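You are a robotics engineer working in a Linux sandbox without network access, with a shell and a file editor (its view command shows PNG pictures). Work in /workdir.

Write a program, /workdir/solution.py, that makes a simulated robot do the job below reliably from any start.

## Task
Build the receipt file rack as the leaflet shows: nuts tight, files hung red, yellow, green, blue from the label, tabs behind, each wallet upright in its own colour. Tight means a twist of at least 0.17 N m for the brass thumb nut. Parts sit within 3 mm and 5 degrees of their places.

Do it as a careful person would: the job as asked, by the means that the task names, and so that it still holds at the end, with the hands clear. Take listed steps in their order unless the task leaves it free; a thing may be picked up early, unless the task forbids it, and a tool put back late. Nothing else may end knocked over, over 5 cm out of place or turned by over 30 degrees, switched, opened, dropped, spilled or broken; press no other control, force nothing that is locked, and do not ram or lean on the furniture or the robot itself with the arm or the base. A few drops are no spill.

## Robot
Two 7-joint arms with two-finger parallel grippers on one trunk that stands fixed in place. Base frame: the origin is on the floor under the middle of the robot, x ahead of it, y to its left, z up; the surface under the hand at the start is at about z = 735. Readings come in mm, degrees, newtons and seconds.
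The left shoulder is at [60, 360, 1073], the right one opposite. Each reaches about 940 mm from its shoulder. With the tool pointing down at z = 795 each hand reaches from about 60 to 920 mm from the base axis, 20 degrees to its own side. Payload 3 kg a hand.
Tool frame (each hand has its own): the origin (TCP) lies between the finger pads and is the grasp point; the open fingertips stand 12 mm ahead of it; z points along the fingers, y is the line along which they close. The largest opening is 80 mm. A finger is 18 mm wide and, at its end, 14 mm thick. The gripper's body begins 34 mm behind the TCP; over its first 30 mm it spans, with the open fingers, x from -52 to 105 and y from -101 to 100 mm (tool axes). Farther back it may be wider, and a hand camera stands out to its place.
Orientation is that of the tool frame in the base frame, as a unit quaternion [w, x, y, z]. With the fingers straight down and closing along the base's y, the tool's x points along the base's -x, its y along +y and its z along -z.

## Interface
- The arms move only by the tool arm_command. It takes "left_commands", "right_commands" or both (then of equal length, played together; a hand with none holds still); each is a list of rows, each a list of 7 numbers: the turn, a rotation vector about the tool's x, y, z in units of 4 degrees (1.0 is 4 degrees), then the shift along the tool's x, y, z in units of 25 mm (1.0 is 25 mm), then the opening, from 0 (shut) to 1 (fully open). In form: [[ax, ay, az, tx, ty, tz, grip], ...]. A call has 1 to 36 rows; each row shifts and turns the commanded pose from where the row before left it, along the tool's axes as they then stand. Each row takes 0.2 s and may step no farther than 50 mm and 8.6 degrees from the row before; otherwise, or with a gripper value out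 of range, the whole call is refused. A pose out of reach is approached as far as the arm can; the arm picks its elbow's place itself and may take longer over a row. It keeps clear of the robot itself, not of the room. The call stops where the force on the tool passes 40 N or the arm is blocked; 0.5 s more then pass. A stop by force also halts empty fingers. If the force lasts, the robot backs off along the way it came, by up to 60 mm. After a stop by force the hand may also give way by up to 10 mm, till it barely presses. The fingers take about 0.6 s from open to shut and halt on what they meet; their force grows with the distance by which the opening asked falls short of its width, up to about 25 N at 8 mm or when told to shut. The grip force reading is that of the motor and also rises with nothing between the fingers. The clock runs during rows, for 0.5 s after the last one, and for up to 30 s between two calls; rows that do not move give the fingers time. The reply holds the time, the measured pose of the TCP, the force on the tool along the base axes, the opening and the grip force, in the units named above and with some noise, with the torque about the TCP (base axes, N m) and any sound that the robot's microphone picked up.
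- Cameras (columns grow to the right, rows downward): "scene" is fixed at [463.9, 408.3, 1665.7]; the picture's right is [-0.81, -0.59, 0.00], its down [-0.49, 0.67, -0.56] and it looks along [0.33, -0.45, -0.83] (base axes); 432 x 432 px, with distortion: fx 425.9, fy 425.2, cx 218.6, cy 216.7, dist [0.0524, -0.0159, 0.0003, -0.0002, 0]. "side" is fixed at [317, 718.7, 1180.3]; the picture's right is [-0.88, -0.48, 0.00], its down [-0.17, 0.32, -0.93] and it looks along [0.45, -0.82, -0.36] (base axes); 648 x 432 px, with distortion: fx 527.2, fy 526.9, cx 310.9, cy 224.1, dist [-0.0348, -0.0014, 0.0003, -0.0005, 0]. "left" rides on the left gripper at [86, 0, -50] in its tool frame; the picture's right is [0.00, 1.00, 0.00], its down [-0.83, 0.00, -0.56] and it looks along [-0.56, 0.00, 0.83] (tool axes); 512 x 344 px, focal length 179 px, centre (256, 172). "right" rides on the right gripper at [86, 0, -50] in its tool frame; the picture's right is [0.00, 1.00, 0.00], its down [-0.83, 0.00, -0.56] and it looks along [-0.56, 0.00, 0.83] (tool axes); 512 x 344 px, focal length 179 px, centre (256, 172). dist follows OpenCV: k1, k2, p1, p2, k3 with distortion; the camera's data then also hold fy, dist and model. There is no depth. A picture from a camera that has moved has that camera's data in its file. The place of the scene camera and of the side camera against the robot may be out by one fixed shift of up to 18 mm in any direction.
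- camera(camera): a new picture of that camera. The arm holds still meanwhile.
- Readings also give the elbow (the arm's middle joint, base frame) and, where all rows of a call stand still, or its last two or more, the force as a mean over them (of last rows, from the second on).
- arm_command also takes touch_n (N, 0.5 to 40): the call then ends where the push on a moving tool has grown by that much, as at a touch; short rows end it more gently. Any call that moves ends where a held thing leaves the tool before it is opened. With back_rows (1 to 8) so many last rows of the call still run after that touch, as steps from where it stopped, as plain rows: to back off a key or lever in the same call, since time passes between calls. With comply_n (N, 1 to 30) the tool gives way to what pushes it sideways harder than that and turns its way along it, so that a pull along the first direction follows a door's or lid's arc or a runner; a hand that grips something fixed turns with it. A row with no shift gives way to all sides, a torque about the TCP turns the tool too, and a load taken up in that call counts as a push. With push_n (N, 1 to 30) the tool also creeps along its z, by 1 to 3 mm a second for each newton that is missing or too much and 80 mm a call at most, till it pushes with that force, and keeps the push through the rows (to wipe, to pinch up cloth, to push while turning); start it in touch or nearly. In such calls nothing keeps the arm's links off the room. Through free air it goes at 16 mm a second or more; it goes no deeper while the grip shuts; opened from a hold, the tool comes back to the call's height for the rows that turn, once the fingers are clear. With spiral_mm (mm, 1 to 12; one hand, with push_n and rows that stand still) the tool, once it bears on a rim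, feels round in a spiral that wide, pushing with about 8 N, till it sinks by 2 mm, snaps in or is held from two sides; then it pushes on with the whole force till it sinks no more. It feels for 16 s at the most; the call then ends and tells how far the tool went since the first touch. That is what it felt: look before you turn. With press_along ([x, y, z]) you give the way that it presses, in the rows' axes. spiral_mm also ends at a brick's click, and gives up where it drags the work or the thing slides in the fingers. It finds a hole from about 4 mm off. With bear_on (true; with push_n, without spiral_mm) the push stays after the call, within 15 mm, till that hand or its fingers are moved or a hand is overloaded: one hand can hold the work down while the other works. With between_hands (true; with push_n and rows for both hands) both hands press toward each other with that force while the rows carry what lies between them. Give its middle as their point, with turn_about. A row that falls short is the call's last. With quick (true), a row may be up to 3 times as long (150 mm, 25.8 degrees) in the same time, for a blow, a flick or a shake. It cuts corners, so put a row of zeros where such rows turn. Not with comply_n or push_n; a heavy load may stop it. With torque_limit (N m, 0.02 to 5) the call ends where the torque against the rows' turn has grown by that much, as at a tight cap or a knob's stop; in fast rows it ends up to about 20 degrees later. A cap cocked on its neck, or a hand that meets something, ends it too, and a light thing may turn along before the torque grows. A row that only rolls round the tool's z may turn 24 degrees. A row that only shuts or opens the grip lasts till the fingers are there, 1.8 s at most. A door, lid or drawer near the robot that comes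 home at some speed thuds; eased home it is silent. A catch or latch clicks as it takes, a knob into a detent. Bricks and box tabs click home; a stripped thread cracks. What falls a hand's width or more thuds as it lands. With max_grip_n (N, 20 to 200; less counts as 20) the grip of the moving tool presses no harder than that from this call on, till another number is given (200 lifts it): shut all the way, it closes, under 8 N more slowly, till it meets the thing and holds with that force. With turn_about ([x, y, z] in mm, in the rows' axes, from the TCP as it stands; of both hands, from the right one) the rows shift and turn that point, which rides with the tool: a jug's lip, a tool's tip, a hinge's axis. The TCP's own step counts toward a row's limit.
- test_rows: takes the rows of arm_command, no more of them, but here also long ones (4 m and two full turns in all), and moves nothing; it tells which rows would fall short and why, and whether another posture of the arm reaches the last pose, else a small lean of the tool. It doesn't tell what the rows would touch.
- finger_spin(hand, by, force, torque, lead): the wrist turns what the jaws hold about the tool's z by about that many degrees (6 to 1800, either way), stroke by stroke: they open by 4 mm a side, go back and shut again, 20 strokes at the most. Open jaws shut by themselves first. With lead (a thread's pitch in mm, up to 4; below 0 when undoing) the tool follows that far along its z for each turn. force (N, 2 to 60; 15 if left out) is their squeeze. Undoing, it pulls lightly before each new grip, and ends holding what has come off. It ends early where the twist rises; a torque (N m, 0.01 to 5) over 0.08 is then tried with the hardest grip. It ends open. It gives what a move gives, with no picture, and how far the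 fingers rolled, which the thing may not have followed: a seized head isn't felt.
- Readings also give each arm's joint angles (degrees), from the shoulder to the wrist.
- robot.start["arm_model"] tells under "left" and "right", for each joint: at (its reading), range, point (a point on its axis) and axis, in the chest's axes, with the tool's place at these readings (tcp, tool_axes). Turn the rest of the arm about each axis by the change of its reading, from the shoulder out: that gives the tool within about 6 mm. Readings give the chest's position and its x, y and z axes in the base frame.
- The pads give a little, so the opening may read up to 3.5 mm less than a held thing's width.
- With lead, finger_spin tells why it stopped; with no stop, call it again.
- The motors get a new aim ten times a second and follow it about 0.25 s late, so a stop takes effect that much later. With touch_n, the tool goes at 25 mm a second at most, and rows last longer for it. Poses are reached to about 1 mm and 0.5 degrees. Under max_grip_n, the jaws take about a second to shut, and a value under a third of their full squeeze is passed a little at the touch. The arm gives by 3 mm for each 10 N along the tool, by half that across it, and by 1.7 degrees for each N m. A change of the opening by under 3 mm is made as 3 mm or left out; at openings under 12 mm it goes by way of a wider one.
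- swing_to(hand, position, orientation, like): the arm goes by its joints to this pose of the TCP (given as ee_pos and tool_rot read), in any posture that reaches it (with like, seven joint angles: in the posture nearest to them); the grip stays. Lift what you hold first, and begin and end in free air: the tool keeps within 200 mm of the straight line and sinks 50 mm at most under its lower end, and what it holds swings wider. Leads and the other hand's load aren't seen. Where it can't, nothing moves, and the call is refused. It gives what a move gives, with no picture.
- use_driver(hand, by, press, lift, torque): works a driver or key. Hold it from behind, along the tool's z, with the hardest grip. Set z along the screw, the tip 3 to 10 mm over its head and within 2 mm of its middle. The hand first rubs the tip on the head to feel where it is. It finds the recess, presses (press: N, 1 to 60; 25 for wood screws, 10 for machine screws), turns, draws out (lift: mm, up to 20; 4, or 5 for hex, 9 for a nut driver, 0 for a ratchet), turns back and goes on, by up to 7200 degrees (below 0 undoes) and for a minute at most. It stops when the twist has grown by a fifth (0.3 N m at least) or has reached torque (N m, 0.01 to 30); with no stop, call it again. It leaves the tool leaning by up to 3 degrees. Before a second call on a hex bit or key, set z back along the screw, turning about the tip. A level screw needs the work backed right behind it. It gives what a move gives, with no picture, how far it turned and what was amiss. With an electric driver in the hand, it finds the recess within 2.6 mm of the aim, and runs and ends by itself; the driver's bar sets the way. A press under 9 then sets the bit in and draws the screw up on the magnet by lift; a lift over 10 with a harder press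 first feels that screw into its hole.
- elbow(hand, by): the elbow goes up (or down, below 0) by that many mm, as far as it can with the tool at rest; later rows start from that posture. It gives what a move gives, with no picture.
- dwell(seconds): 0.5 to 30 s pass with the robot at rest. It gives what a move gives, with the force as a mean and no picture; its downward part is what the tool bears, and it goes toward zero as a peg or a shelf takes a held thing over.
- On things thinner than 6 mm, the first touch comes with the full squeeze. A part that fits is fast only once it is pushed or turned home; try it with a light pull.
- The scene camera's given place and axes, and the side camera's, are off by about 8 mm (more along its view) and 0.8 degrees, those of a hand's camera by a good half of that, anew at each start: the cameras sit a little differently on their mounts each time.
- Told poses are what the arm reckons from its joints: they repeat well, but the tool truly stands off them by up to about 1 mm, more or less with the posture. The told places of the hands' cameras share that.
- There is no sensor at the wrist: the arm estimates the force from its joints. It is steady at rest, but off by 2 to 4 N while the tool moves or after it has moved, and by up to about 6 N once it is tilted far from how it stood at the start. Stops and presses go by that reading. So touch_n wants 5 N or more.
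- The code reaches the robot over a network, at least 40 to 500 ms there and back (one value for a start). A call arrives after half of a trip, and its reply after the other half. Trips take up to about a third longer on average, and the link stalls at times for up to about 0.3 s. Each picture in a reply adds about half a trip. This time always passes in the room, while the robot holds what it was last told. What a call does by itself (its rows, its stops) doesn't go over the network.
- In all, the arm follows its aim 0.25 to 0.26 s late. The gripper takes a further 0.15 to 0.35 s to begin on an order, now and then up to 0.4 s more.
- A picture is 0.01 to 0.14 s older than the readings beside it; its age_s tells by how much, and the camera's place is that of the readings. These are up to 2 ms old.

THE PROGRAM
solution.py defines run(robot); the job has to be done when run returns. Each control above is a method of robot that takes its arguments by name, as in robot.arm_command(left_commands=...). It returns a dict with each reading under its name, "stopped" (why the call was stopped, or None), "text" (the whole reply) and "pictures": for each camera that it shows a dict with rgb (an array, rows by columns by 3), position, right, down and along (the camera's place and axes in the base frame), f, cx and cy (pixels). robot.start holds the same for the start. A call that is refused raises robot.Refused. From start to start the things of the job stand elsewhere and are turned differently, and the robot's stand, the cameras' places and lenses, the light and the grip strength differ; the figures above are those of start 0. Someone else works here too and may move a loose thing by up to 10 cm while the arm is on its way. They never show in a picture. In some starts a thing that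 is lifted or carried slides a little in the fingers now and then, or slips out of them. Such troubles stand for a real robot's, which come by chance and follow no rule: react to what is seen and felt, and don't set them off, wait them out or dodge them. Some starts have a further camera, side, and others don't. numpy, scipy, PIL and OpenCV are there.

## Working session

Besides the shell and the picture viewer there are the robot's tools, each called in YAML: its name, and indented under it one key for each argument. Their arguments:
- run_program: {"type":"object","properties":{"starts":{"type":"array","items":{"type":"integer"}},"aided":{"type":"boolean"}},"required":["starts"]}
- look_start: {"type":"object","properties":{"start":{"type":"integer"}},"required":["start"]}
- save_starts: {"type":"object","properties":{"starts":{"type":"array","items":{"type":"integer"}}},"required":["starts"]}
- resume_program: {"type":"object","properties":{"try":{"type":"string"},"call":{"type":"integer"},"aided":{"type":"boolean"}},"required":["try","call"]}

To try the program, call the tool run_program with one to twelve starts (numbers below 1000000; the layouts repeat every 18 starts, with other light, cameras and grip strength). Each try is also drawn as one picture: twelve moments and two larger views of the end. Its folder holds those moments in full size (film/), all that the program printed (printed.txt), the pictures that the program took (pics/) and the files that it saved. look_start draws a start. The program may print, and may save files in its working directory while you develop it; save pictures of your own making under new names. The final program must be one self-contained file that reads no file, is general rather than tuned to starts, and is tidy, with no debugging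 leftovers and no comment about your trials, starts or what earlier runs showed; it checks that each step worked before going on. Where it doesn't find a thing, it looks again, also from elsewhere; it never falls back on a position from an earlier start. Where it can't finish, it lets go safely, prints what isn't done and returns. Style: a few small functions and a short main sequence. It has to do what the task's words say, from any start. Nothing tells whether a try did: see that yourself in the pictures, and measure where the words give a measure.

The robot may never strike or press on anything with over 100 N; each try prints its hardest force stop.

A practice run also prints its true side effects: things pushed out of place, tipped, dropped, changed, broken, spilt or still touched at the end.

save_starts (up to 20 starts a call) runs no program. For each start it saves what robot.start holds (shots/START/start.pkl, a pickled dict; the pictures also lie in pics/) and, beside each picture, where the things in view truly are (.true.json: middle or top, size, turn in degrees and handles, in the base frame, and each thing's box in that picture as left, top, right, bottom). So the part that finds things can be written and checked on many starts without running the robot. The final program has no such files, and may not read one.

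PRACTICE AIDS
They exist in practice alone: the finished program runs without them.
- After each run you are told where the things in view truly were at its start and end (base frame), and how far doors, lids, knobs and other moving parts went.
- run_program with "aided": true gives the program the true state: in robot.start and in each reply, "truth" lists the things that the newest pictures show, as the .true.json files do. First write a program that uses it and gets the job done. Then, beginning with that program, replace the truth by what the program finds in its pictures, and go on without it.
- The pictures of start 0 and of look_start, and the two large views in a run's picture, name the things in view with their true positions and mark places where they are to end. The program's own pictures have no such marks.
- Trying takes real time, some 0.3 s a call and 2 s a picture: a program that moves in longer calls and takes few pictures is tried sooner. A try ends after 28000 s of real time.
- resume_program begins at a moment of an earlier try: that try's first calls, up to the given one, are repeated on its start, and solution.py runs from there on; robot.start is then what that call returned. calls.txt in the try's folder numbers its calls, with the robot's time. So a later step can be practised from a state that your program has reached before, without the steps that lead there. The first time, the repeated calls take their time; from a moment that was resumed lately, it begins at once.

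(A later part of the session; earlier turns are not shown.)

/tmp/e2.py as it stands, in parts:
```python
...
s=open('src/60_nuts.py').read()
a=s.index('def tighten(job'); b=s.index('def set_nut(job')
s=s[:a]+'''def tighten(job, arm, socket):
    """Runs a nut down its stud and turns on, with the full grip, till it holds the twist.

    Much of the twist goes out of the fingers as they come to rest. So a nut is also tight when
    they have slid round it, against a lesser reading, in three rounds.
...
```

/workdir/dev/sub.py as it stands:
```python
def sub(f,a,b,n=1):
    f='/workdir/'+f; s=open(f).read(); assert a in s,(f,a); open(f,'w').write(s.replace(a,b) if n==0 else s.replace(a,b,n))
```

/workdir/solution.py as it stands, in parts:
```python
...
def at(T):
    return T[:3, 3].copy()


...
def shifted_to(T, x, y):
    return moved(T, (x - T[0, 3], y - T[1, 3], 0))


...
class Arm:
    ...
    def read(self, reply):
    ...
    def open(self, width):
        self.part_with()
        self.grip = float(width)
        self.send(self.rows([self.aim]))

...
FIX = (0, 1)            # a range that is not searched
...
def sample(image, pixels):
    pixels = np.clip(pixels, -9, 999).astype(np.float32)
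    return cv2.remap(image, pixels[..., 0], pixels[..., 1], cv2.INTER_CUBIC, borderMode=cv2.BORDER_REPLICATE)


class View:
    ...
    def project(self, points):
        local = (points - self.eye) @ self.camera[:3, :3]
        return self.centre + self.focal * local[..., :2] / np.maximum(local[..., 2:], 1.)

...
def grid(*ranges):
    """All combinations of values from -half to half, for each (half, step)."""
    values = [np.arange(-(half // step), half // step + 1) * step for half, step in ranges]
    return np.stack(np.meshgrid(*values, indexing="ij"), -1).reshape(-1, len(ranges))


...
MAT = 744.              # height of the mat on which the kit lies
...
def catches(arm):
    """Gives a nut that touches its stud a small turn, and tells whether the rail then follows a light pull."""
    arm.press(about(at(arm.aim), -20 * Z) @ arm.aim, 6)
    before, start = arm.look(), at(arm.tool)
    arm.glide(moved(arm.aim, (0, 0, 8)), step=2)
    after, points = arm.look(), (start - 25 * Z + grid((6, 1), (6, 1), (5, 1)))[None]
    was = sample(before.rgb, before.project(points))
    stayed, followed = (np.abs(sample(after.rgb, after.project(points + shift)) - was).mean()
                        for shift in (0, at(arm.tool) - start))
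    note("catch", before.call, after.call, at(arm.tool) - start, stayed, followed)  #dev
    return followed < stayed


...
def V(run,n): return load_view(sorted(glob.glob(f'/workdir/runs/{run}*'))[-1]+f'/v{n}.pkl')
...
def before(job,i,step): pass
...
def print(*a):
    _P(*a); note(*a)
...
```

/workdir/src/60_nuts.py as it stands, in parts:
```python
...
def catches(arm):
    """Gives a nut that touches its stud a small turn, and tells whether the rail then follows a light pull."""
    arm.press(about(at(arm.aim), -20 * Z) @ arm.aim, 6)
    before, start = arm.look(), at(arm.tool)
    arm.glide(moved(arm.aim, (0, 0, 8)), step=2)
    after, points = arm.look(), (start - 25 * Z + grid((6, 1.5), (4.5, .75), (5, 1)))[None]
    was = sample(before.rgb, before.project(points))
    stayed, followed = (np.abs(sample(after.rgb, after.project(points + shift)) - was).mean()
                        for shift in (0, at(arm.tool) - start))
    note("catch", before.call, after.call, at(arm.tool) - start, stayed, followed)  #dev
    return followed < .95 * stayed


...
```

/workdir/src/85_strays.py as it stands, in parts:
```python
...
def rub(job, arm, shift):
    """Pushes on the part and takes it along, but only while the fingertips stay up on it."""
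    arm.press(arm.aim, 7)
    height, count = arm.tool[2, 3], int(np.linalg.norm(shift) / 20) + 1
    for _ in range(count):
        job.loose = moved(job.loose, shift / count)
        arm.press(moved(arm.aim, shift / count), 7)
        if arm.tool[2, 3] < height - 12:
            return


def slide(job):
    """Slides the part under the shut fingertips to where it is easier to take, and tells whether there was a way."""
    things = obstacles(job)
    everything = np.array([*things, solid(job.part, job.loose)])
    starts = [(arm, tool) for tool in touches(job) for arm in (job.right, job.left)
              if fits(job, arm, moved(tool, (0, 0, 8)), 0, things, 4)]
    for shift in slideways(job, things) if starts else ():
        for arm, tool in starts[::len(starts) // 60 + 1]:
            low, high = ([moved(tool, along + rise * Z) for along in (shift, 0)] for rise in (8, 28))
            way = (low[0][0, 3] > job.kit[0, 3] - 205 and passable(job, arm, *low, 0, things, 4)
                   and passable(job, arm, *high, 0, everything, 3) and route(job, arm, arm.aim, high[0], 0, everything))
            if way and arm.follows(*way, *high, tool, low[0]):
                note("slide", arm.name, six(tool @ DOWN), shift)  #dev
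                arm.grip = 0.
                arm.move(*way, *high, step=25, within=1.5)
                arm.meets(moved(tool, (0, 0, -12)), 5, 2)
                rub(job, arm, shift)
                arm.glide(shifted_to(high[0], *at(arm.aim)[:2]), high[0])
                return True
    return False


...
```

```bash
cd /workdir; python3 - <<'E'
exec(open('/workdir/dev/sub.py').read())
sub('src/60_nuts.py','''    after, points = arm.look(), (start - 25 * Z + grid((6, 1.5), (4.5, .75), (5, 1)))[None]
    was = sample(before.rgb, before.project(points))
    stayed, followed = (np.abs(sample(after.rgb, after.project(points + shift)) - was).mean()
                        for shift in (0, at(arm.tool) - start))
''','''    after, points = arm.look(), (start - 25 * Z + grid((6, 1), (6, 1), (5, 1)))[None]
    was, swayed = sample(before.rgb, before.project(points)), points + grid(FIX, (3, .5), FIX)[:, None]
    stayed, followed = (np.abs(sample(after.rgb, after.project(swayed + shift)) - was).mean((1, 2)).min()
                        for shift in (0, at(arm.tool) - start))
''')
sub('src/85_strays.py','if arm.tool[2, 3] < height - 12:','if arm.tool[2, 3] < max(height - 13, MAT + 15):')
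sub('src/85_strays.py','arm.glide(shifted_to(high[0], *at(arm.aim)[:2]), high[0])','arm.glide(shifted_to(high[0], *at(arm.aim)[:2]))')
E
cat > /tmp/c3.py <<'E'
exec(open('/workdir/dev/env.py').read())
class A:
    def __init__(s,run,a,b): s.v=[V(run,a),V(run,b)]; s.aim=s.tool=s.v[0].tool; s.i=0
    def press(s,*a): pass
    def glide(s,*a,**k): pass
    def look(s):
        v=s.v[s.i]; s.i+=1; s.tool=v.tool; return v
def note(*a): print(a)
print(catches(A('080_start162',404,407)),catches(A('080_start162',296,299)))
E
python3 /tmp/c3.py; cat dev/build.sh; dev/build.sh final; awk 'length>120' solution.py | wc -l; grep -n "note(\|report(\|#dev\|six(" solution.py; wc solution.py; python3 -m pyflakes solution.py 2>&1 | head; python3 -c "import solution"; grep -n "#" solution.py | grep -v "^[0-9]*:# ---" | cut -c1-170
```

```text
('catch', 404, 407, array([-0.2, -0.6,  5.1]), np.float32(16.744549), np.float32(19.100563))
('catch', 296, 299, array([-0.3,  0.4,  2.5]), np.float32(10.812778), np.float32(7.782004))
False True
#!/bin/bash
cd /workdir
if [ "$1" = final ]; then cat src/*.py | grep -v '#dev$' | python3 -c "import sys; print(sys.stdin.read().rstrip())" > solution.py
else cat src/*.py dev/dv.py dev/hooks.py dev/cfg.py > solution.py; fi
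python3 -m py_compile solution.py && wc -l solution.py
1904 solution.py
0
 1904 12287 89495 solution.py
python3.13: No module named pyflakes
37:DOWN = np.diag([-1., 1., -1., 1.])      # fingers down, hand camera toward the robot
106:STRETCH = 719.          # shoulder to wrist, with the elbow straight
247:# A tone is the way in which the colour changes when an edge is crossed into a part.
255:FIX = (0, 1)            # a range that is not searched
257:# Hue, its spread, and the range of saturation of each material.
532:MAT = 744.              # height of the mat on which the kit lies
534:# Places on the base, from the middle of its top; its label is toward -x.
537:PLACES = {"blue": 51., "green": 17., "yellow": -17., "red": -51.}       # of the files along the rails
538:POST_TOP = 136.                 # of a fitted post's square part
540:NUT_TOP = RAIL_TOP + 14         # of a tight nut
541:FILE_TOP = RAIL_TOP + 7         # of a hung file's walls
542:WALLET_TOP = FILE_TOP + 15      # of a wallet that stands in its file
571:# What stands fixed round the kit, from the middle of the base's top as it lies at first.
576:             *(block((-212, -129), (y - 5, y + 5), (-22, -14)) for y in (-48, 48)),         # the rails' rests
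577:             *(block((x - 13, x + 13), (-195, -169), (-22, -10)) for x in (-80, -25, 30, 85)),      # the posts' holders
578:             *(block((-20, 40), (y - 12, y + 12), (-22, -10)) for y in (-245, -297, -349, -401))]   # and the wallets'
588:        self.base = self.kit = None                     # the base's pose now and at first
589:        self.stock, self.fitted = [], []                # (part, pose): in the room, and on the base
590:        self.part = self.origin = self.loose = None     # the part in work, where it was kept and where it is
618:                arm.move(shifted_to(arm.aim, 430, arm.aim[1, 3]))       # a wound-up wrist needs free air to swing in
1055:THREAD = 6.2                    # length of the thread that a nut runs down, at 1 mm a turn
1056:TIGHT = .17                     # twist of a tight nut, in N m
1057:LEAN = 25.                      # pitch of the hand with which the far nuts are within reach
1058:HANDOVER = pose(-190, 0, -8)    # a place between the rests that both arms reach
1060:# A loose post leans in its socket, mostly across the rail, so its stud may stand at any of these spots.
1359:CREEP = 1.3         # a wallet that is held at one end settles that far toward it
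1361:# What shows of a wallet above its file: its ends, its two dark bands and its top.
1371:    T = seek(arm, job.part, T, [(15, 1), (1, 1), FIX, FIX, FIX], arm.aim)       # its ends need a finer search
1443:# Turns about its middle that leave a part as good as it was.
1447:# What tells a part's top from its bottom: the stud, the collar, the tab and the label.
1452:POST_FACE = Part("post", "bright metal", box(1, 12, 152))       # a fallen post's other faces only mirror the ground
1530:            moves += 80 * T[2, 1] - 2000 * shown(T, *HOOKS)     # a tab that does not show lies underneath
1550:BENCH = pose(-188, -270, -22)       # a free place on the mat
1552:# Where a part may be pinched. A file is taken by one wall, since it cannot bear a grip across both.
1781:    grip = file_grips(part)[0] if y > 203 else moved(file_grips(part)[-1], 5 * Z)       # to keep the hand off the rail
```

```bash
cd /workdir; python3 - <<'E'
import ast,builtins,re,symtable
src=open('solution.py').read(); t=ast.parse(src)
top=symtable.symtable(src,'s','exec')
defined={s.get_name() for s in top.get_symbols() if s.is_assigned() or s.is_imported() or s.is_namespace()}
used=set()
def walk(tb):
    for s in tb.get_symbols():
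        if s.is_referenced() and (s.is_global() or tb is top): used.add(s.get_name())
        if tb is not top and s.is_local() and not s.is_referenced() and not s.get_name().startswith(('_','.')) and tb.get_type()=='function' and not any(s.get_name() in [x.get_name() for x in c.get_symbols()] for c in tb.get_children()): print('unused local',tb.get_name(),s.get_name())
    for c in tb.get_children(): walk(c)
walk(top)
print('undefined',used-defined-set(dir(builtins))); print('unused',defined-used)
attrs=set(re.findall(r'def (\w+)\(self',src))
print('unused methods',[a for a in attrs if len(re.findall(r'\.'+a+r'\b',src))==0])
print([w for w in ('open(','print(','since','whence','.call','robot.last') if w in src], re.findall(r'.*print\(.*',src))
E
cp solution.py /tmp/final_1550.py
```

```text
unused local rectangle centre
unused local rectangle half_x
unused local rectangle half_y
unused local rectangle tone
unused local rectangle count
unused local rectangle trim
unused local misses x
unused local prism footprint
unused local prism z
unused local box length
unused local box width
unused local hand_blocks opening
unused local free_turns arm
unused local free_turns T
unused local free_turns things
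unused local free_grips T
unused local free_grips things
unused local over foot
unused local survey rise
unused local survey things
unused local variants part
unused local variants T
unused local shown T
unused local shown shapes
unused local homes side
unused local homes place
unused local homes group
unused local grips step
unused local grips backs
unused local grips cost
unused local slideways underside
unused local genexpr rise
undefined set()
unused {'run'}
unused methods ['__init__']
['open(', 'print(', 'since'] ['            print(f"{name}: {trouble}")', '            print(f"taking the hands away: {trouble}")', '    print("Not done: " + ", ".join(step[0] for step in todo) if todo else "The rack is built.")']
```

run_program:
  starts: [168,169,170,171,172,173,174,175,176,177,178,179]

```text
start 168: the program ran to its end; ended at 2052 s after 1102 calls; force stops 0; side effects: none; picture: runs/081_start168/film.png
truly, at the start (base frame, mm): granite weight middle [644.0, -354.0, 759.0], turned 119.0 degrees; square post middle [720.0, -168.0, 826.0], turned -90.0 degrees; square post middle [775.0, -168.0, 826.0], turned -90.0 degrees; square post middle [830.0, -168.0, 826.0], turned -90.0 degrees; square post middle [885.0, -168.0, 826.0], turned -90.0 degrees; file rail middle [610.0, 14.0, 755.0], turned -90.0 degrees; file rail middle [657.0, 14.0, 755.0], turned -90.0 degrees; red receipt file middle [795.0, 287.0, 817.0], turned 0.0 degrees; red paper wallet middle [810.0, -283.0, 812.0], turned 0.0 degrees; yellow receipt file middle [795.0, 419.0, 817.0], turned 0.0 degrees; yellow paper wallet middle [810.0, -387.0, 812.0], turned 0.0 degrees; green receipt file middle [795.0, 221.0, 817.0], turned 0.0 degrees; green paper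 wallet middle [810.0, -231.0, 812.0], turned 0.0 degrees; blue receipt file middle [795.0, 353.0, 817.0], turned 0.0 degrees; blue paper wallet middle [810.0, -335.0, 812.0], turned 0.0 degrees; brass thumb nut middle [642.0, 397.0, 751.0], turned 102.0 degrees
truly, at the end (base frame, mm): granite weight middle [802.0, 13.0, 765.0], turned -90.0 degrees; square post middle [855.0, 118.0, 832.0], turned -92.0 degrees; square post middle [691.0, 118.0, 832.0], turned -92.0 degrees; square post middle [691.0, -94.0, 832.0], turned -93.0 degrees; square post middle [854.0, -94.0, 832.0], turned -92.0 degrees; file rail middle [771.0, -94.0, 905.0], turned -179.0 degrees; file rail middle [772.0, 117.0, 905.0], turned 0.0 degrees; red receipt file middle [721.0, 13.0, 863.0], turned -90.0 degrees; red paper wallet middle [721.0, 13.0, 862.0], turned 90.0 degrees; yellow receipt file middle [756.0, 13.0, 863.0], turned -90.0 degrees; yellow paper wallet middle [755.0, 12.0, 862.0], turned 90.0 degrees; green receipt file middle [790.0, 14.0, 863.0], turned -90.0 degrees; green paper wallet middle [790.0, 12.0, 862.0], turned 90.0 degrees; blue receipt file middle [823.0, 12.0, 863.0], turned -90.0 degrees; blue paper wallet middle [823.0, 13.0, 862.0], turned 90.0 degrees; brass thumb nut middle [691.0, -94.0, 915.0], turned 150.0 degrees
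the red wallet: the red wallet slipped out of the fingers
the red wallet: the red wallet is not in sight
the red wallet: the red wallet is not in sight
the red wallet: the fingers came down on the red wallet
the red wallet: the red wallet slipped out of the fingers
The rack is built.

start 169: the program ran to its end; ended at 1794 s after 885 calls; force stops 0; side effects: none; picture: runs/081_start169/film.png
truly, at the start (base frame, mm): granite weight middle [617.0, -306.0, 759.0], turned -13.0 degrees; square post middle [720.0, -168.0, 826.0], turned -90.0 degrees; square post middle [775.0, -168.0, 826.0], turned -90.0 degrees; square post middle [830.0, -168.0, 826.0], turned -90.0 degrees; square post middle [885.0, -168.0, 826.0], turned -90.0 degrees; file rail middle [610.0, 14.0, 755.0], turned -90.0 degrees; file rail middle [657.0, 14.0, 755.0], turned -90.0 degrees; red receipt file middle [795.0, 287.0, 817.0], turned 0.0 degrees; red paper wallet middle [810.0, -283.0, 812.0], turned 0.0 degrees; yellow receipt file middle [795.0, 419.0, 817.0], turned 0.0 degrees; yellow paper wallet middle [810.0, -387.0, 812.0], turned 0.0 degrees; green receipt file middle [795.0, 221.0, 817.0], turned 0.0 degrees; green paper wallet middle [810.0, -231.0, 812.0], turned 0.0 degrees; blue receipt file middle [795.0, 353.0, 817.0], turned 0.0 degrees; blue paper wallet middle [810.0, -335.0, 812.0], turned 0.0 degrees; brass thumb nut middle [630.0, 379.0, 751.0], turned -90.0 degrees
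truly, at the end (base frame, mm): granite weight middle [802.0, 12.0, 765.0], turned 90.0 degrees; square post middle [855.0, 118.0, 832.0], turned -93.0 degrees; square post middle [691.0, 118.0, 832.0], turned -93.0 degrees; square post middle [691.0, -94.0, 832.0], turned -93.0 degrees; square post middle [854.0, -94.0, 832.0], turned -92.0 degrees; file rail middle [772.0, -94.0, 905.0], turned -180.0 degrees; file rail middle [774.0, 118.0, 905.0], turned 1.0 degrees; red receipt file middle [721.0, 12.0, 863.0], turned -90.0 degrees; red paper wallet middle [722.0, 12.0, 862.0], turned 90.0 degrees; yellow receipt file middle [756.0, 12.0, 863.0], turned -90.0 degrees; yellow paper wallet middle [756.0, 12.0, 862.0], turned 90.0 degrees; green receipt file middle [790.0, 11.0, 863.0], turned -90.0 degrees; green paper wallet middle [790.0, 12.0, 862.0], turned 90.0 degrees; blue receipt file middle [823.0, 12.0, 863.0], turned -90.0 degrees; blue paper wallet middle [824.0, 12.0, 862.0], turned 90.0 degrees; brass thumb nut middle [691.0, 118.0, 915.0], turned -86.0 degrees
The rack is built.

start 170: the program ran to its end; ended at 1791 s after 1081 calls; force stops 0; side effects: none; picture: runs/081_start170/film.png
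truly, at the start (base frame, mm): granite weight middle [623.0, -286.0, 759.0], turned -12.0 degrees; square post middle [720.0, -118.0, 826.0], turned -90.0 degrees; square post middle [775.0, -118.0, 826.0], turned -90.0 degrees; square post middle [830.0, -118.0, 826.0], turned -90.0 degrees; square post middle [885.0, -118.0, 826.0], turned -90.0 degrees; file rail middle [610.0, 64.0, 755.0], turned -90.0 degrees; file rail middle [657.0, 64.0, 755.0], turned -90.0 degrees; red receipt file middle [795.0, 337.0, 817.0], turned 0.0 degrees; red paper wallet middle [810.0, -233.0, 812.0], turned 0.0 degrees; yellow receipt file middle [795.0, 469.0, 817.0], turned 0.0 degrees; yellow paper wallet middle [810.0, -337.0, 812.0], turned 0.0 degrees; green receipt file middle [795.0, 271.0, 817.0], turned 0.0 degrees; green paper wallet middle [810.0, -181.0, 812.0], turned 0.0 degrees; blue receipt file middle [795.0, 403.0, 817.0], turned 0.0 degrees; blue paper wallet middle [810.0, -285.0, 812.0], turned 0.0 degrees; brass thumb nut middle [630.0, 429.0, 751.0], turned -90.0 degrees
truly, at the end (base frame, mm): granite weight middle [803.0, 62.0, 765.0], turned 90.0 degrees; square post middle [855.0, 168.0, 832.0], turned -93.0 degrees; square post middle [691.0, 170.0, 832.0], turned -93.0 degrees; square post middle [690.0, -42.0, 832.0], turned -93.0 degrees; square post middle [853.0, -44.0, 832.0], turned -93.0 degrees; file rail middle [771.0, -43.0, 905.0], turned -180.0 degrees; file rail middle [774.0, 168.0, 905.0], turned 0.0 degrees; red receipt file middle [721.0, 63.0, 863.0], turned -90.0 degrees; red paper wallet middle [722.0, 62.0, 862.0], turned 90.0 degrees; yellow receipt file middle [755.0, 63.0, 863.0], turned -91.0 degrees; yellow paper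 wallet middle [756.0, 63.0, 862.0], turned 89.0 degrees; green receipt file middle [790.0, 62.0, 863.0], turned -91.0 degrees; green paper wallet middle [791.0, 62.0, 862.0], turned 89.0 degrees; blue receipt file middle [824.0, 63.0, 863.0], turned -91.0 degrees; blue paper wallet middle [822.0, 64.0, 862.0], turned 89.0 degrees; brass thumb nut middle [855.0, 168.0, 915.0], turned -80.0 degrees
the weight: the weight slipped out of the fingers
the far left nut: the nut is not in sight
the far right nut: the nut lies where the fingers have no room
the near right nut: the nut lies where the fingers have no room
The rack is built.

start 171: the program ran to its end; ended at 1940 s after 969 calls; force stops 0; side effects: none; picture: runs/081_start171/film.png
truly, at the start (base frame, mm): granite weight middle [634.0, -324.0, 759.0], turned 3.0 degrees; square post middle [720.0, -168.0, 826.0], turned -90.0 degrees; square post middle [775.0, -168.0, 826.0], turned -90.0 degrees; square post middle [830.0, -168.0, 826.0], turned -90.0 degrees; square post middle [885.0, -168.0, 826.0], turned -90.0 degrees; file rail middle [610.0, 14.0, 755.0], turned -90.0 degrees; file rail middle [657.0, 14.0, 755.0], turned -90.0 degrees; red receipt file middle [795.0, 287.0, 817.0], turned 0.0 degrees; red paper wallet middle [810.0, -283.0, 812.0], turned 0.0 degrees; yellow receipt file middle [795.0, 419.0, 817.0], turned 0.0 degrees; yellow paper wallet middle [810.0, -387.0, 812.0], turned 0.0 degrees; green receipt file middle [795.0, 221.0, 817.0], turned 0.0 degrees; green paper wallet middle [810.0, -231.0, 812.0], turned 0.0 degrees; blue receipt file middle [795.0, 353.0, 817.0], turned 0.0 degrees; blue paper wallet middle [810.0, -335.0, 812.0],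 turned 0.0 degrees; brass thumb nut middle [618.0, 398.0, 751.0], turned 65.0 degrees
truly, at the end (base frame, mm): granite weight middle [803.0, 11.0, 765.0], turned 90.0 degrees; square post middle [854.0, 116.0, 832.0], turned -92.0 degrees; square post middle [690.0, 116.0, 832.0], turned -93.0 degrees; square post middle [690.0, -96.0, 832.0], turned -93.0 degrees; square post middle [854.0, -96.0, 832.0], turned -92.0 degrees; file rail middle [771.0, -96.0, 905.0], turned -179.0 degrees; file rail middle [772.0, 117.0, 905.0], turned 1.0 degrees; red receipt file middle [720.0, 12.0, 863.0], turned -90.0 degrees; red paper wallet middle [722.0, 10.0, 862.0], turned 90.0 degrees; yellow receipt file middle [755.0, 11.0, 863.0], turned -90.0 degrees; yellow paper wallet middle [754.0, 11.0, 862.0], turned 90.0 degrees; green receipt file middle [789.0, 9.0, 863.0], turned -90.0 degrees; green paper wallet middle [789.0, 8.0, 862.0], turned 90.0 degrees; blue receipt file middle [823.0, 10.0, 863.0], turned -90.0 degrees; blue paper wallet middle [823.0, 9.0, 862.0], turned 90.0 degrees; brass thumb nut middle [690.0, -96.0, 915.0], turned 108.0 degrees
the green file: the green file slipped out of the fingers
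The rack is built.

start 172: the program ran to its end; ended at 1541 s after 906 calls; force stops 0; side effects: none; picture: runs/081_start172/film.png
truly, at the start (base frame, mm): granite weight middle [644.0, -322.0, 759.0], turned 55.0 degrees; square post middle [720.0, -168.0, 826.0], turned -90.0 degrees; square post middle [775.0, -168.0, 826.0], turned -90.0 degrees; square post middle [830.0, -168.0, 826.0], turned -90.0 degrees; square post middle [885.0, -168.0, 826.0], turned -90.0 degrees; file rail middle [610.0, 14.0, 755.0], turned -90.0 degrees; file rail middle [657.0, 14.0, 755.0], turned -90.0 degrees; red receipt file middle [795.0, 287.0, 817.0], turned 0.0 degrees; red paper wallet middle [810.0, -283.0, 812.0], turned 0.0 degrees; yellow receipt file middle [795.0, 419.0, 817.0], turned 0.0 degrees; yellow paper wallet middle [810.0, -387.0, 812.0], turned 0.0 degrees; green receipt file middle [795.0, 221.0, 817.0], turned 0.0 degrees; green paper wallet middle [810.0, -231.0, 812.0], turned 0.0 degrees; blue receipt file middle [795.0, 353.0, 817.0], turned 0.0 degrees; blue paper wallet middle [810.0, -335.0, 812.0], turned 0.0 degrees; brass thumb nut middle [630.0, 379.0, 751.0], turned -90.0 degrees
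truly, at the end (base frame, mm): granite weight middle [802.0, 13.0, 765.0], turned 89.0 degrees; square post middle [856.0, 118.0, 832.0], turned -92.0 degrees; square post middle [692.0, 120.0, 832.0], turned -92.0 degrees; square post middle [690.0, -92.0, 832.0], turned -93.0 degrees; square post middle [854.0, -94.0, 832.0], turned -93.0 degrees; file rail middle [772.0, -93.0, 905.0], turned -180.0 degrees; file rail middle [773.0, 119.0, 905.0], turned 0.0 degrees; red receipt file middle [723.0, 13.0, 863.0], turned -90.0 degrees; red paper wallet middle [723.0, 14.0, 862.0], turned 89.0 degrees; yellow receipt file middle [757.0, 13.0, 863.0], turned -91.0 degrees; yellow paper wallet middle [757.0, 13.0, 862.0], turned 89.0 degrees; green receipt file middle [790.0, 12.0, 863.0], turned -91.0 degrees; green paper wallet middle [790.0, 13.0, 862.0], turned 89.0 degrees; blue receipt file middle [824.0, 12.0, 863.0], turned -91.0 degrees; blue paper wallet middle [825.0, 12.0, 862.0], turned 89.0 degrees; brass thumb nut middle [854.0, -94.0, 915.0], turned -67.0 degrees
The rack is built.

start 173: the program ran to its end; ended at 2098 s after 968 calls; force stops 0; side effects: none; picture: runs/081_start173/film.png
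truly, at the start (base frame, mm): granite weight middle [638.0, -258.0, 759.0], turned -114.0 degrees; square post middle [720.0, -168.0, 826.0], turned -90.0 degrees; square post middle [775.0, -168.0, 826.0], turned -90.0 degrees; square post middle [830.0, -168.0, 826.0], turned -90.0 degrees; square post middle [885.0, -168.0, 826.0], turned -90.0 degrees; file rail middle [610.0, 14.0, 755.0], turned -90.0 degrees; file rail middle [657.0, 14.0, 755.0], turned -90.0 degrees; red receipt file middle [795.0, 287.0, 817.0], turned 0.0 degrees; red paper wallet middle [810.0, -283.0, 812.0], turned 0.0 degrees; yellow receipt file middle [795.0, 419.0, 817.0], turned 0.0 degrees; yellow paper wallet middle [810.0, -387.0, 812.0], turned 0.0 degrees; green receipt file middle [795.0, 221.0, 817.0], turned 0.0 degrees; green paper wallet middle [810.0, -231.0, 812.0], turned 0.0 degrees; blue receipt file middle [795.0, 353.0, 817.0], turned 0.0 degrees; blue paper wallet middle [810.0, -335.0, 812.0], turned 0.0 degrees; brass thumb nut middle [630.0, 379.0, 751.0], turned -90.0 degrees
truly, at the end (base frame, mm): granite weight middle [803.0, 13.0, 765.0], turned -91.0 degrees; square post middle [857.0, 117.0, 832.0], turned -92.0 degrees; square post middle [693.0, 120.0, 832.0], turned -94.0 degrees; square post middle [689.0, -92.0, 832.0], turned -94.0 degrees; square post middle [853.0, -95.0, 832.0], turned -93.0 degrees; file rail middle [770.0, -93.0, 905.0], turned 180.0 degrees; file rail middle [774.0, 119.0, 905.0], turned 0.0 degrees; red receipt file middle [722.0, 13.0, 863.0], turned -91.0 degrees; red paper wallet middle [721.0, 14.0, 862.0], turned 89.0 degrees; yellow receipt file middle [756.0, 14.0, 863.0], turned -91.0 degrees; yellow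 paper wallet middle [756.0, 13.0, 862.0], turned 89.0 degrees; green receipt file middle [789.0, 13.0, 863.0], turned -91.0 degrees; green paper wallet middle [790.0, 11.0, 862.0], turned 89.0 degrees; blue receipt file middle [823.0, 11.0, 863.0], turned -91.0 degrees; blue paper wallet middle [824.0, 11.0, 862.0], turned 89.0 degrees; brass thumb nut middle [689.0, -92.0, 915.0], turned -55.0 degrees
the near right nut: the nut is not in sight
the yellow wallet: the yellow wallet slipped out of the fingers
The rack is built.

start 174: the program ran to its end; ended at 1739 s after 1022 calls; force stops 0; side effects: none; picture: runs/081_start174/film.png
truly, at the start (base frame, mm): granite weight middle [640.0, -326.0, 759.0], turned -90.0 degrees; square post middle [720.0, -218.0, 826.0], turned -90.0 degrees; square post middle [775.0, -218.0, 826.0], turned -90.0 degrees; square post middle [830.0, -218.0, 826.0], turned -90.0 degrees; square post middle [885.0, -218.0, 826.0], turned -90.0 degrees; file rail middle [610.0, -36.0, 755.0], turned -90.0 degrees; file rail middle [657.0, -36.0, 755.0], turned -90.0 degrees; red receipt file middle [795.0, 237.0, 817.0], turned 0.0 degrees; red paper wallet middle [810.0, -333.0, 812.0], turned 0.0 degrees; yellow receipt file middle [795.0, 369.0, 817.0], turned 0.0 degrees; yellow paper wallet middle [810.0, -437.0, 812.0], turned 0.0 degrees; green receipt file middle [795.0, 171.0, 817.0], turned 0.0 degrees; green paper wallet middle [810.0, -281.0, 812.0], turned 0.0 degrees; blue receipt file middle [795.0, 303.0, 817.0], turned 0.0 degrees; blue paper wallet middle [810.0, -385.0, 812.0], turned 0.0 degrees; brass thumb nut middle [630.0, 329.0, 751.0], turned -90.0 degrees
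truly, at the end (base frame, mm): granite weight middle [802.0, -36.0, 765.0], turned 90.0 degrees; square post middle [855.0, 69.0, 832.0], turned -92.0 degrees; square post middle [691.0, 70.0, 832.0], turned -93.0 degrees; square post middle [689.0, -142.0, 832.0], turned -94.0 degrees; square post middle [854.0, -143.0, 832.0], turned -93.0 degrees; file rail middle [771.0, -142.0, 905.0], turned -180.0 degrees; file rail middle [772.0, 70.0, 905.0], turned 0.0 degrees; red receipt file middle [722.0, -36.0, 863.0], turned -91.0 degrees; red paper wallet middle [722.0, -36.0, 862.0], turned 89.0 degrees; yellow receipt file middle [755.0, -37.0, 863.0], turned -91.0 degrees; yellow paper wallet middle [755.0, -38.0, 862.0], turned 89.0 degrees; green receipt file middle [789.0, -37.0, 863.0], turned -90.0 degrees; green paper wallet middle [789.0, -38.0, 862.0], turned 89.0 degrees; blue receipt file middle [823.0, -37.0, 863.0], turned -90.0 degrees; blue paper wallet middle [825.0, -38.0, 862.0], turned 90.0 degrees; brass thumb nut middle [854.0, -143.0, 915.0], turned -56.0 degrees
the far left post: the post slipped out of the fingers
the near left nut: the nut slipped out of the fingers
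The rack is built.

start 175: the program ran to its end; ended at 1821 s after 922 calls; force stops 0; side effects: none; picture: runs/081_start175/film.png
truly, at the start (base frame, mm): granite weight middle [615.0, -300.0, 759.0], turned -134.0 degrees; square post middle [720.0, -218.0, 826.0], turned -90.0 degrees; square post middle [775.0, -218.0, 826.0], turned -90.0 degrees; square post middle [830.0, -218.0, 826.0], turned -90.0 degrees; square post middle [885.0, -218.0, 826.0], turned -90.0 degrees; file rail middle [610.0, -36.0, 755.0], turned -90.0 degrees; file rail middle [657.0, -36.0, 755.0], turned -90.0 degrees; red receipt file middle [795.0, 237.0, 817.0], turned 0.0 degrees; red paper wallet middle [810.0, -333.0, 812.0], turned 0.0 degrees; yellow receipt file middle [795.0, 369.0, 817.0], turned 0.0 degrees; yellow paper wallet middle [810.0, -437.0, 812.0], turned 0.0 degrees; green receipt file middle [795.0, 171.0, 817.0], turned 0.0 degrees; green paper wallet middle [810.0, -281.0, 812.0], turned 0.0 degrees; blue receipt file middle [795.0, 303.0, 817.0], turned 0.0 degrees; blue paper wallet middle [810.0, -385.0, 812.0], turned 0.0 degrees; brass thumb nut middle [630.0, 329.0, 751.0], turned -90.0 degrees
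truly, at the end (base frame, mm): granite weight middle [802.0, -38.0, 765.0], turned -90.0 degrees; square post middle [855.0, 68.0, 832.0], turned -91.0 degrees; square post middle [691.0, 68.0, 832.0], turned -93.0 degrees; square post middle [691.0, -144.0, 832.0], turned -93.0 degrees; square post middle [855.0, -144.0, 832.0], turned -92.0 degrees; file rail middle [772.0, -144.0, 905.0], turned -179.0 degrees; file rail middle [773.0, 68.0, 905.0], turned 1.0 degrees; red receipt file middle [721.0, -38.0, 863.0], turned -90.0 degrees; red paper wallet middle [722.0, -39.0, 862.0], turned 90.0 degrees; yellow receipt file middle [756.0, -38.0, 863.0], turned -90.0 degrees; yellow paper wallet middle [754.0, -39.0, 862.0], turned 89.0 degrees; green receipt file middle [790.0, -39.0, 863.0], turned -90.0 degrees; green paper wallet middle [790.0, -38.0, 862.0], turned 90.0 degrees; blue receipt file middle [824.0, -39.0, 863.0], turned -90.0 degrees; blue paper wallet middle [823.0, -39.0, 862.0], turned 90.0 degrees; brass thumb nut middle [855.0, -144.0, 915.0], turned -50.0 degrees
The rack is built.

start 176: the program ran to its end; ended at 1835 s after 884 calls; force stops 0; side effects: none; picture: runs/081_start176/film.png
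truly, at the start (base frame, mm): granite weight middle [673.0, -292.0, 759.0], turned 99.0 degrees; square post middle [720.0, -168.0, 826.0], turned -90.0 degrees; square post middle [775.0, -168.0, 826.0], turned -90.0 degrees; square post middle [830.0, -168.0, 826.0], turned -90.0 degrees; square post middle [885.0, -168.0, 826.0], turned -90.0 degrees; file rail middle [610.0, 14.0, 755.0], turned -90.0 degrees; file rail middle [657.0, 14.0, 755.0], turned -90.0 degrees; red receipt file middle [795.0, 287.0, 817.0], turned 0.0 degrees; red paper wallet middle [810.0, -283.0, 812.0], turned 0.0 degrees; yellow receipt file middle [795.0, 419.0, 817.0], turned 0.0 degrees; yellow paper wallet middle [810.0, -387.0, 812.0], turned 0.0 degrees; green receipt file middle [795.0, 221.0, 817.0], turned 0.0 degrees; green paper wallet middle [810.0, -231.0, 812.0], turned 0.0 degrees; blue receipt file middle [795.0, 353.0, 817.0], turned 0.0 degrees; blue paper wallet middle [810.0, -335.0, 812.0], turned 0.0 degrees; brass thumb nut middle [630.0, 379.0, 751.0], turned -90.0 degrees
truly, at the end (base frame, mm): granite weight middle [803.0, 13.0, 765.0], turned -91.0 degrees; square post middle [856.0, 119.0, 832.0], turned -93.0 degrees; square post middle [693.0, 121.0, 832.0], turned -93.0 degrees; square post middle [690.0, -91.0, 832.0], turned -91.0 degrees; square post middle [854.0, -93.0, 832.0], turned -93.0 degrees; file rail middle [772.0, -91.0, 905.0], turned 180.0 degrees; file rail middle [774.0, 120.0, 905.0], turned 0.0 degrees; red receipt file middle [799.0, 294.0, 817.0], turned 0.0 degrees; red paper wallet middle [810.0, -283.0, 812.0], turned 0.0 degrees; yellow receipt file middle [795.0, 419.0, 817.0], turned 0.0 degrees; yellow paper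 wallet middle [810.0, -387.0, 812.0], turned 0.0 degrees; green receipt file middle [795.0, 221.0, 817.0], turned 0.0 degrees; green paper wallet middle [810.0, -231.0, 812.0], turned 0.0 degrees; blue receipt file middle [795.0, 353.0, 817.0], turned 0.0 degrees; blue paper wallet middle [810.0, -335.0, 812.0], turned 0.0 degrees; brass thumb nut middle [854.0, -93.0, 915.0], turned -58.0 degrees
the near left nut: the nut slipped out of the fingers
the far right nut: the grip closed to 0.0 mm on a part of 22 mm
the near right nut: the nut lies where the fingers have no room
the near right nut: the fingers came down on the red file
the near right nut: the fingers came down on the red file
the near right nut: the fingers came down on the red file
the near right nut: the fingers came down on the red file
the near right nut: the fingers came down on the red file
the near right nut: the fingers came down on the red file
the near right nut: the nut is nowhere in sight
the near right nut: the fingers came down on the red file
Not done: the near right nut, the blue file, the green file, the yellow file, the red file, the green wallet, the red wallet, the blue wallet, the yellow wallet

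start 177: the program ran to its end; ended at 1857 s after 1066 calls; force stops 0; side effects: none; picture: runs/081_start177/film.png
truly, at the start (base frame, mm): granite weight middle [627.0, -383.0, 759.0], turned -169.0 degrees; square post middle [720.0, -168.0, 826.0], turned -90.0 degrees; square post middle [775.0, -168.0, 826.0], turned -90.0 degrees; square post middle [830.0, -168.0, 826.0], turned -90.0 degrees; square post middle [885.0, -168.0, 826.0], turned -90.0 degrees; file rail middle [610.0, 14.0, 755.0], turned -90.0 degrees; file rail middle [657.0, 14.0, 755.0], turned -90.0 degrees; red receipt file middle [795.0, 287.0, 817.0], turned 0.0 degrees; red paper wallet middle [810.0, -283.0, 812.0], turned 0.0 degrees; yellow receipt file middle [795.0, 419.0, 817.0], turned 0.0 degrees; yellow paper wallet middle [810.0, -387.0, 812.0], turned 0.0 degrees; green receipt file middle [795.0, 221.0, 817.0], turned 0.0 degrees; green paper wallet middle [810.0, -231.0, 812.0], turned 0.0 degrees; blue receipt file middle [795.0, 353.0, 817.0], turned 0.0 degrees; blue paper wallet middle [810.0, -335.0, 812.0], turned 0.0 degrees; brass thumb nut middle [630.0, 397.0, 751.0], turned -14.0 degrees
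truly, at the end (base frame, mm): granite weight middle [802.0, 13.0, 765.0], turned -90.0 degrees; square post middle [855.0, 119.0, 832.0], turned -92.0 degrees; square post middle [691.0, 119.0, 832.0], turned -93.0 degrees; square post middle [691.0, -93.0, 832.0], turned -93.0 degrees; square post middle [854.0, -93.0, 832.0], turned -93.0 degrees; file rail middle [772.0, -93.0, 905.0], turned -179.0 degrees; file rail middle [773.0, 119.0, 905.0], turned 0.0 degrees; red receipt file middle [722.0, 12.0, 863.0], turned -90.0 degrees; red paper wallet middle [722.0, 13.0, 862.0], turned 90.0 degrees; yellow receipt file middle [756.0, 13.0, 863.0], turned -90.0 degrees; yellow paper wallet middle [756.0, 13.0, 862.0], turned 89.0 degrees; green receipt file middle [789.0, 14.0, 863.0], turned -90.0 degrees; green paper wallet middle [790.0, 13.0, 862.0], turned 90.0 degrees; blue receipt file middle [824.0, 12.0, 863.0], turned -90.0 degrees; blue paper wallet middle [824.0, 14.0, 862.0], turned 90.0 degrees; brass thumb nut middle [854.0, -93.0, 915.0], turned 30.0 degrees
the near left post: the post slipped out of the fingers
the far right nut: the nut slipped out of the fingers
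the far right nut: the nut slipped out of the fingers
The rack is built.

start 178: the program ran to its end; ended at 1682 s after 895 calls; force stops 0; side effects: none; picture: runs/081_start178/film.png
truly, at the start (base frame, mm): granite weight middle [613.0, -387.0, 759.0], turned -24.0 degrees; square post middle [720.0, -218.0, 826.0], turned -90.0 degrees; square post middle [775.0, -218.0, 826.0], turned -90.0 degrees; square post middle [830.0, -218.0, 826.0], turned -90.0 degrees; square post middle [885.0, -218.0, 826.0], turned -90.0 degrees; file rail middle [610.0, -36.0, 755.0], turned -90.0 degrees; file rail middle [657.0, -36.0, 755.0], turned -90.0 degrees; red receipt file middle [795.0, 237.0, 817.0], turned 0.0 degrees; red paper wallet middle [810.0, -333.0, 812.0], turned 0.0 degrees; yellow receipt file middle [795.0, 369.0, 817.0], turned 0.0 degrees; yellow paper wallet middle [810.0, -437.0, 812.0], turned 0.0 degrees; green receipt file middle [795.0, 171.0, 817.0], turned 0.0 degrees; green paper wallet middle [810.0, -281.0, 812.0], turned 0.0 degrees; blue receipt file middle [795.0, 303.0, 817.0], turned 0.0 degrees; blue paper wallet middle [810.0, -385.0, 812.0], turned 0.0 degrees; brass thumb nut middle [630.0, 329.0, 751.0], turned -90.0 degrees
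truly, at the end (base frame, mm): granite weight middle [803.0, -37.0, 765.0], turned 90.0 degrees; square post middle [854.0, 68.0, 832.0], turned -91.0 degrees; square post middle [691.0, 68.0, 832.0], turned -93.0 degrees; square post middle [691.0, -144.0, 832.0], turned -93.0 degrees; square post middle [855.0, -144.0, 832.0], turned -91.0 degrees; file rail middle [772.0, -144.0, 905.0], turned -179.0 degrees; file rail middle [773.0, 68.0, 905.0], turned 1.0 degrees; red receipt file middle [722.0, -38.0, 863.0], turned -90.0 degrees; red paper wallet middle [723.0, -39.0, 862.0], turned 90.0 degrees; yellow receipt file middle [755.0, -38.0, 863.0], turned -90.0 degrees; yellow paper wallet middle [756.0, -38.0, 862.0], turned 90.0 degrees; green receipt file middle [790.0, -38.0, 863.0], turned -90.0 degrees; green paper wallet middle [790.0, -40.0, 862.0], turned 90.0 degrees; blue receipt file middle [823.0, -38.0, 863.0], turned -90.0 degrees; blue paper wallet middle [824.0, -38.0, 862.0], turned 90.0 degrees; brass thumb nut middle [855.0, -144.0, 915.0], turned -56.0 degrees
The rack is built.

start 179: the program ran to its end; ended at 1732 s after 1018 calls; force stops 0; side effects: none; picture: runs/081_start179/film.png
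truly, at the start (base frame, mm): granite weight middle [626.0, -394.0, 759.0], turned 60.0 degrees; square post middle [720.0, -218.0, 826.0], turned -90.0 degrees; square post middle [775.0, -218.0, 826.0], turned -90.0 degrees; square post middle [830.0, -218.0, 826.0], turned -90.0 degrees; square post middle [885.0, -218.0, 826.0], turned -90.0 degrees; file rail middle [610.0, -36.0, 755.0], turned -90.0 degrees; file rail middle [657.0, -36.0, 755.0], turned -90.0 degrees; red receipt file middle [795.0, 237.0, 817.0], turned 0.0 degrees; red paper wallet middle [810.0, -333.0, 812.0], turned 0.0 degrees; yellow receipt file middle [795.0, 369.0, 817.0], turned 0.0 degrees; yellow paper wallet middle [810.0, -437.0, 812.0], turned 0.0 degrees; green receipt file middle [795.0, 171.0, 817.0], turned 0.0 degrees; green paper wallet middle [810.0, -281.0, 812.0], turned 0.0 degrees; blue receipt file middle [795.0, 303.0, 817.0], turned 0.0 degrees; blue paper wallet middle [810.0, -385.0, 812.0], turned 0.0 degrees; brass thumb nut middle [610.0, 324.0, 751.0], turned -97.0 degrees
truly, at the end (base frame, mm): granite weight middle [802.0, -36.0, 765.0], turned 90.0 degrees; square post middle [854.0, 70.0, 832.0], turned -92.0 degrees; square post middle [690.0, 70.0, 832.0], turned -92.0 degrees; square post middle [690.0, -142.0, 832.0], turned -93.0 degrees; square post middle [854.0, -142.0, 832.0], turned -92.0 degrees; file rail middle [772.0, -142.0, 905.0], turned -179.0 degrees; file rail middle [772.0, 70.0, 905.0], turned 1.0 degrees; red receipt file middle [721.0, -36.0, 863.0], turned -90.0 degrees; red paper wallet middle [722.0, -37.0, 862.0], turned 90.0 degrees; yellow receipt file middle [754.0, -36.0, 863.0], turned -90.0 degrees; yellow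 paper wallet middle [754.0, -37.0, 862.0], turned 90.0 degrees; green receipt file middle [788.0, -37.0, 863.0], turned -90.0 degrees; green paper wallet middle [788.0, -36.0, 862.0], turned 90.0 degrees; blue receipt file middle [822.0, -37.0, 863.0], turned -90.0 degrees; blue paper wallet middle [822.0, -35.0, 862.0], turned 90.0 degrees; brass thumb nut middle [689.0, 70.0, 915.0], turned -89.0 degrees
the red wallet: the red wallet slipped out of the fingers
the blue wallet: the blue wallet is not in sight
The rack is built.
```

View /workdir/runs/081_start176/film.png

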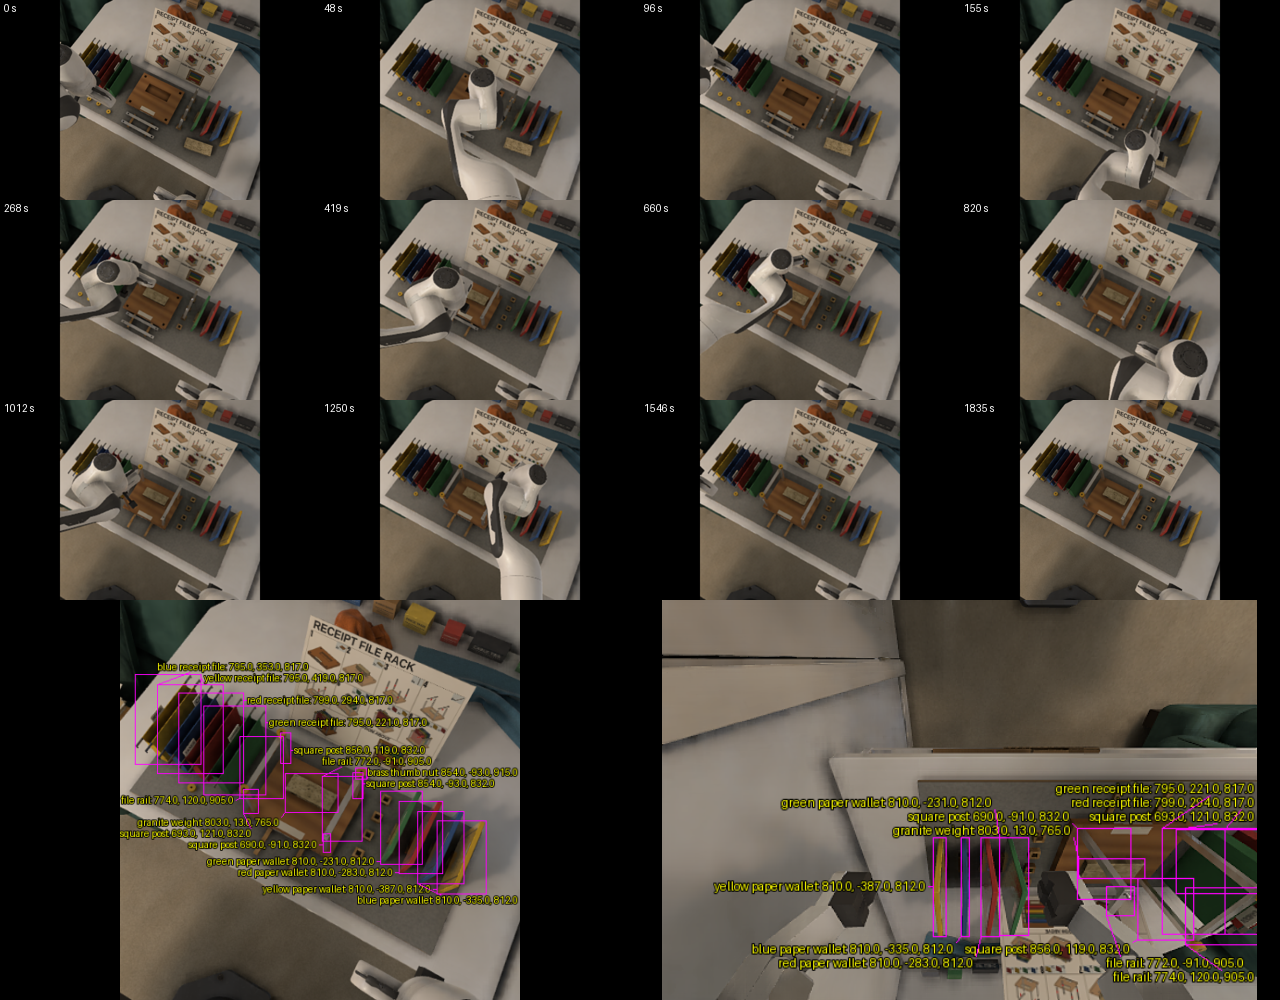

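```bash
cd /workdir; ls runs/081_start176 runs/081_start176/film; sed -n '560,760p' runs/081_start176/calls.txt | cut -c1-150 | head -5; ls runs/081_start176/pics | grep png | tail -n 90 | tr '\n' ' '
```

```text
runs/081_start176:
calls.txt
film
film.png
pics
printed.txt
solution.py

runs/081_start176/film:
00_0s.png
01_48s.png
02_96s.png
03_155s.png
04_268s.png
05_419s.png
06_660s.png
07_820s.png
08_1012s.png
09_1250s.png
10_1546s.png
11_1835s.png
560 1122.0 s arm_command
561 1123.0 s arm_command
562 1123.3 s camera
563 1128.8 s arm_command
564 1129.8 s arm_command
444_left.png 447_left.png 471_left.png 474_left.png 477_left.png 482_right.png 485_right.png 488_right.png 506_right.png 509_right.png 512_right.png 516_right.png 519_right.png 522_right.png 527_left.png 531_left.png 534_left.png 542_left.png 548_left.png 551_left.png 557_left.png 570_left.png 595_left.png 599_left.png 602_left.png 613_left.png 616_left.png 620_left.png 623_left.png 626_left.png 629_left.png 632_left.png 636_left.png 639_left.png 653_right.png 656_right.png 664_right.png 669_right.png 672_right.png 678_right.png 691_right.png 704_right.png 730_left.png 734_left.png 737_left.png 744_left.png 747_left.png 750_left.png 753_left.png 756_left.png 760_left.png 772_left.png 775_left.png 778_left.png 781_left.png 784_left.png 787_left.png 800_left.png 803_left.png 806_left.png 809_left.png 812_left.png 815_left.png 827_left.png 830_left.png 833_left.png 836_left.png 839_left.png 842_left.png 856_left.png 859_left.png 862_left.png 865_left.png 868_left.png 871_left.png 884_left.png 887_left.png 891_left.png 894_left.png 897_left.png 900_left.png 913_right.png 916_right.png 919_right.png 926_left.png 929_left.png 932_left.png 935_left.png 938_left.png 941_left.png 
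```

```bash
cd /workdir; cat > /tmp/sh.py <<'E'
import sys,glob,cv2,numpy as np
run=sys.argv[1]; ims=[]
for n in sys.argv[2:]:
    f=glob.glob(f'/workdir/runs/{run}/pics/{int(n):03d}_*.png')[0]; im=cv2.imread(f); im=cv2.resize(im,(512,344))
    cv2.putText(im,n,(4,16),0,.6,(0,255,255),1); ims.append(im)
while len(ims)%3: ims.append(ims[0]*0)
cv2.imwrite('/workdir/v/a.png',np.vstack([np.hstack(ims[i:i+3]) for i in range(0,len(ims),3)]))
E
python3 /tmp/sh.py 081_start176 734 737 744 750 756 760 772 781 787; sed -n '726,800p' runs/081_start176/calls.txt | tr '\n' ';' | cut -c1-2500
```

```text
726 1530.2 s swing_to;727 1539.2 s arm_command;728 1541.2 s arm_command;729 1542.5 s arm_command;730 1543.8 s arm_command;731 1546.4 s arm_command;732 1547.9 s swing_to;733 1549.7 s arm_command;734 1552.7 s arm_command;735 1553.8 s arm_command;736 1554.0 s camera;737 1556.4 s arm_command;738 1557.4 s arm_command;739 1557.7 s camera;740 1559.8 s arm_command;741 1560.8 s arm_command;742 1561.1 s camera;743 1566.4 s arm_command;744 1567.4 s arm_command;745 1567.7 s camera;746 1569.4 s arm_command;747 1570.4 s arm_command;748 1570.7 s camera;749 1572.2 s arm_command;750 1573.2 s arm_command;751 1573.5 s camera;752 1581.1 s arm_command;753 1582.7 s swing_to;754 1591.9 s arm_command;755 1594.0 s arm_command;756 1595.3 s arm_command;757 1596.5 s arm_command;758 1599.1 s arm_command;759 1600.8 s swing_to;760 1602.0 s arm_command;761 1604.6 s arm_command;762 1605.6 s arm_command;763 1605.9 s camera;764 1608.1 s arm_command;765 1609.1 s arm_command;766 1609.4 s camera;767 1611.5 s arm_command;768 1612.5 s arm_command;769 1612.8 s camera;770 1618.4 s arm_command;771 1619.4 s arm_command;772 1619.7 s camera;773 1621.4 s arm_command;774 1622.4 s arm_command;775 1622.7 s camera;776 1624.3 s arm_command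;777 1625.3 s arm_command;778 1625.6 s camera;779 1633.1 s arm_command;780 1634.8 s swing_to;781 1643.9 s arm_command;782 1645.0 s arm_command;783 1647.0 s arm_command;784 1648.3 s arm_command;785 1649.7 s arm_command;786 1652.3 s arm_command;787 1653.9 s swing_to;788 1655.1 s arm_command;789 1657.5 s arm_command;790 1658.5 s arm_command;791 1658.8 s camera;792 1661.1 s arm_command;793 1662.1 s arm_command;794 1662.4 s camera;795 1664.6 s arm_command;796 1665.6 s arm_command;797 1665.9 s camera;798 1671.8 s arm_command;799 1672.8 s arm_command;800 1673.1 s camera;
```

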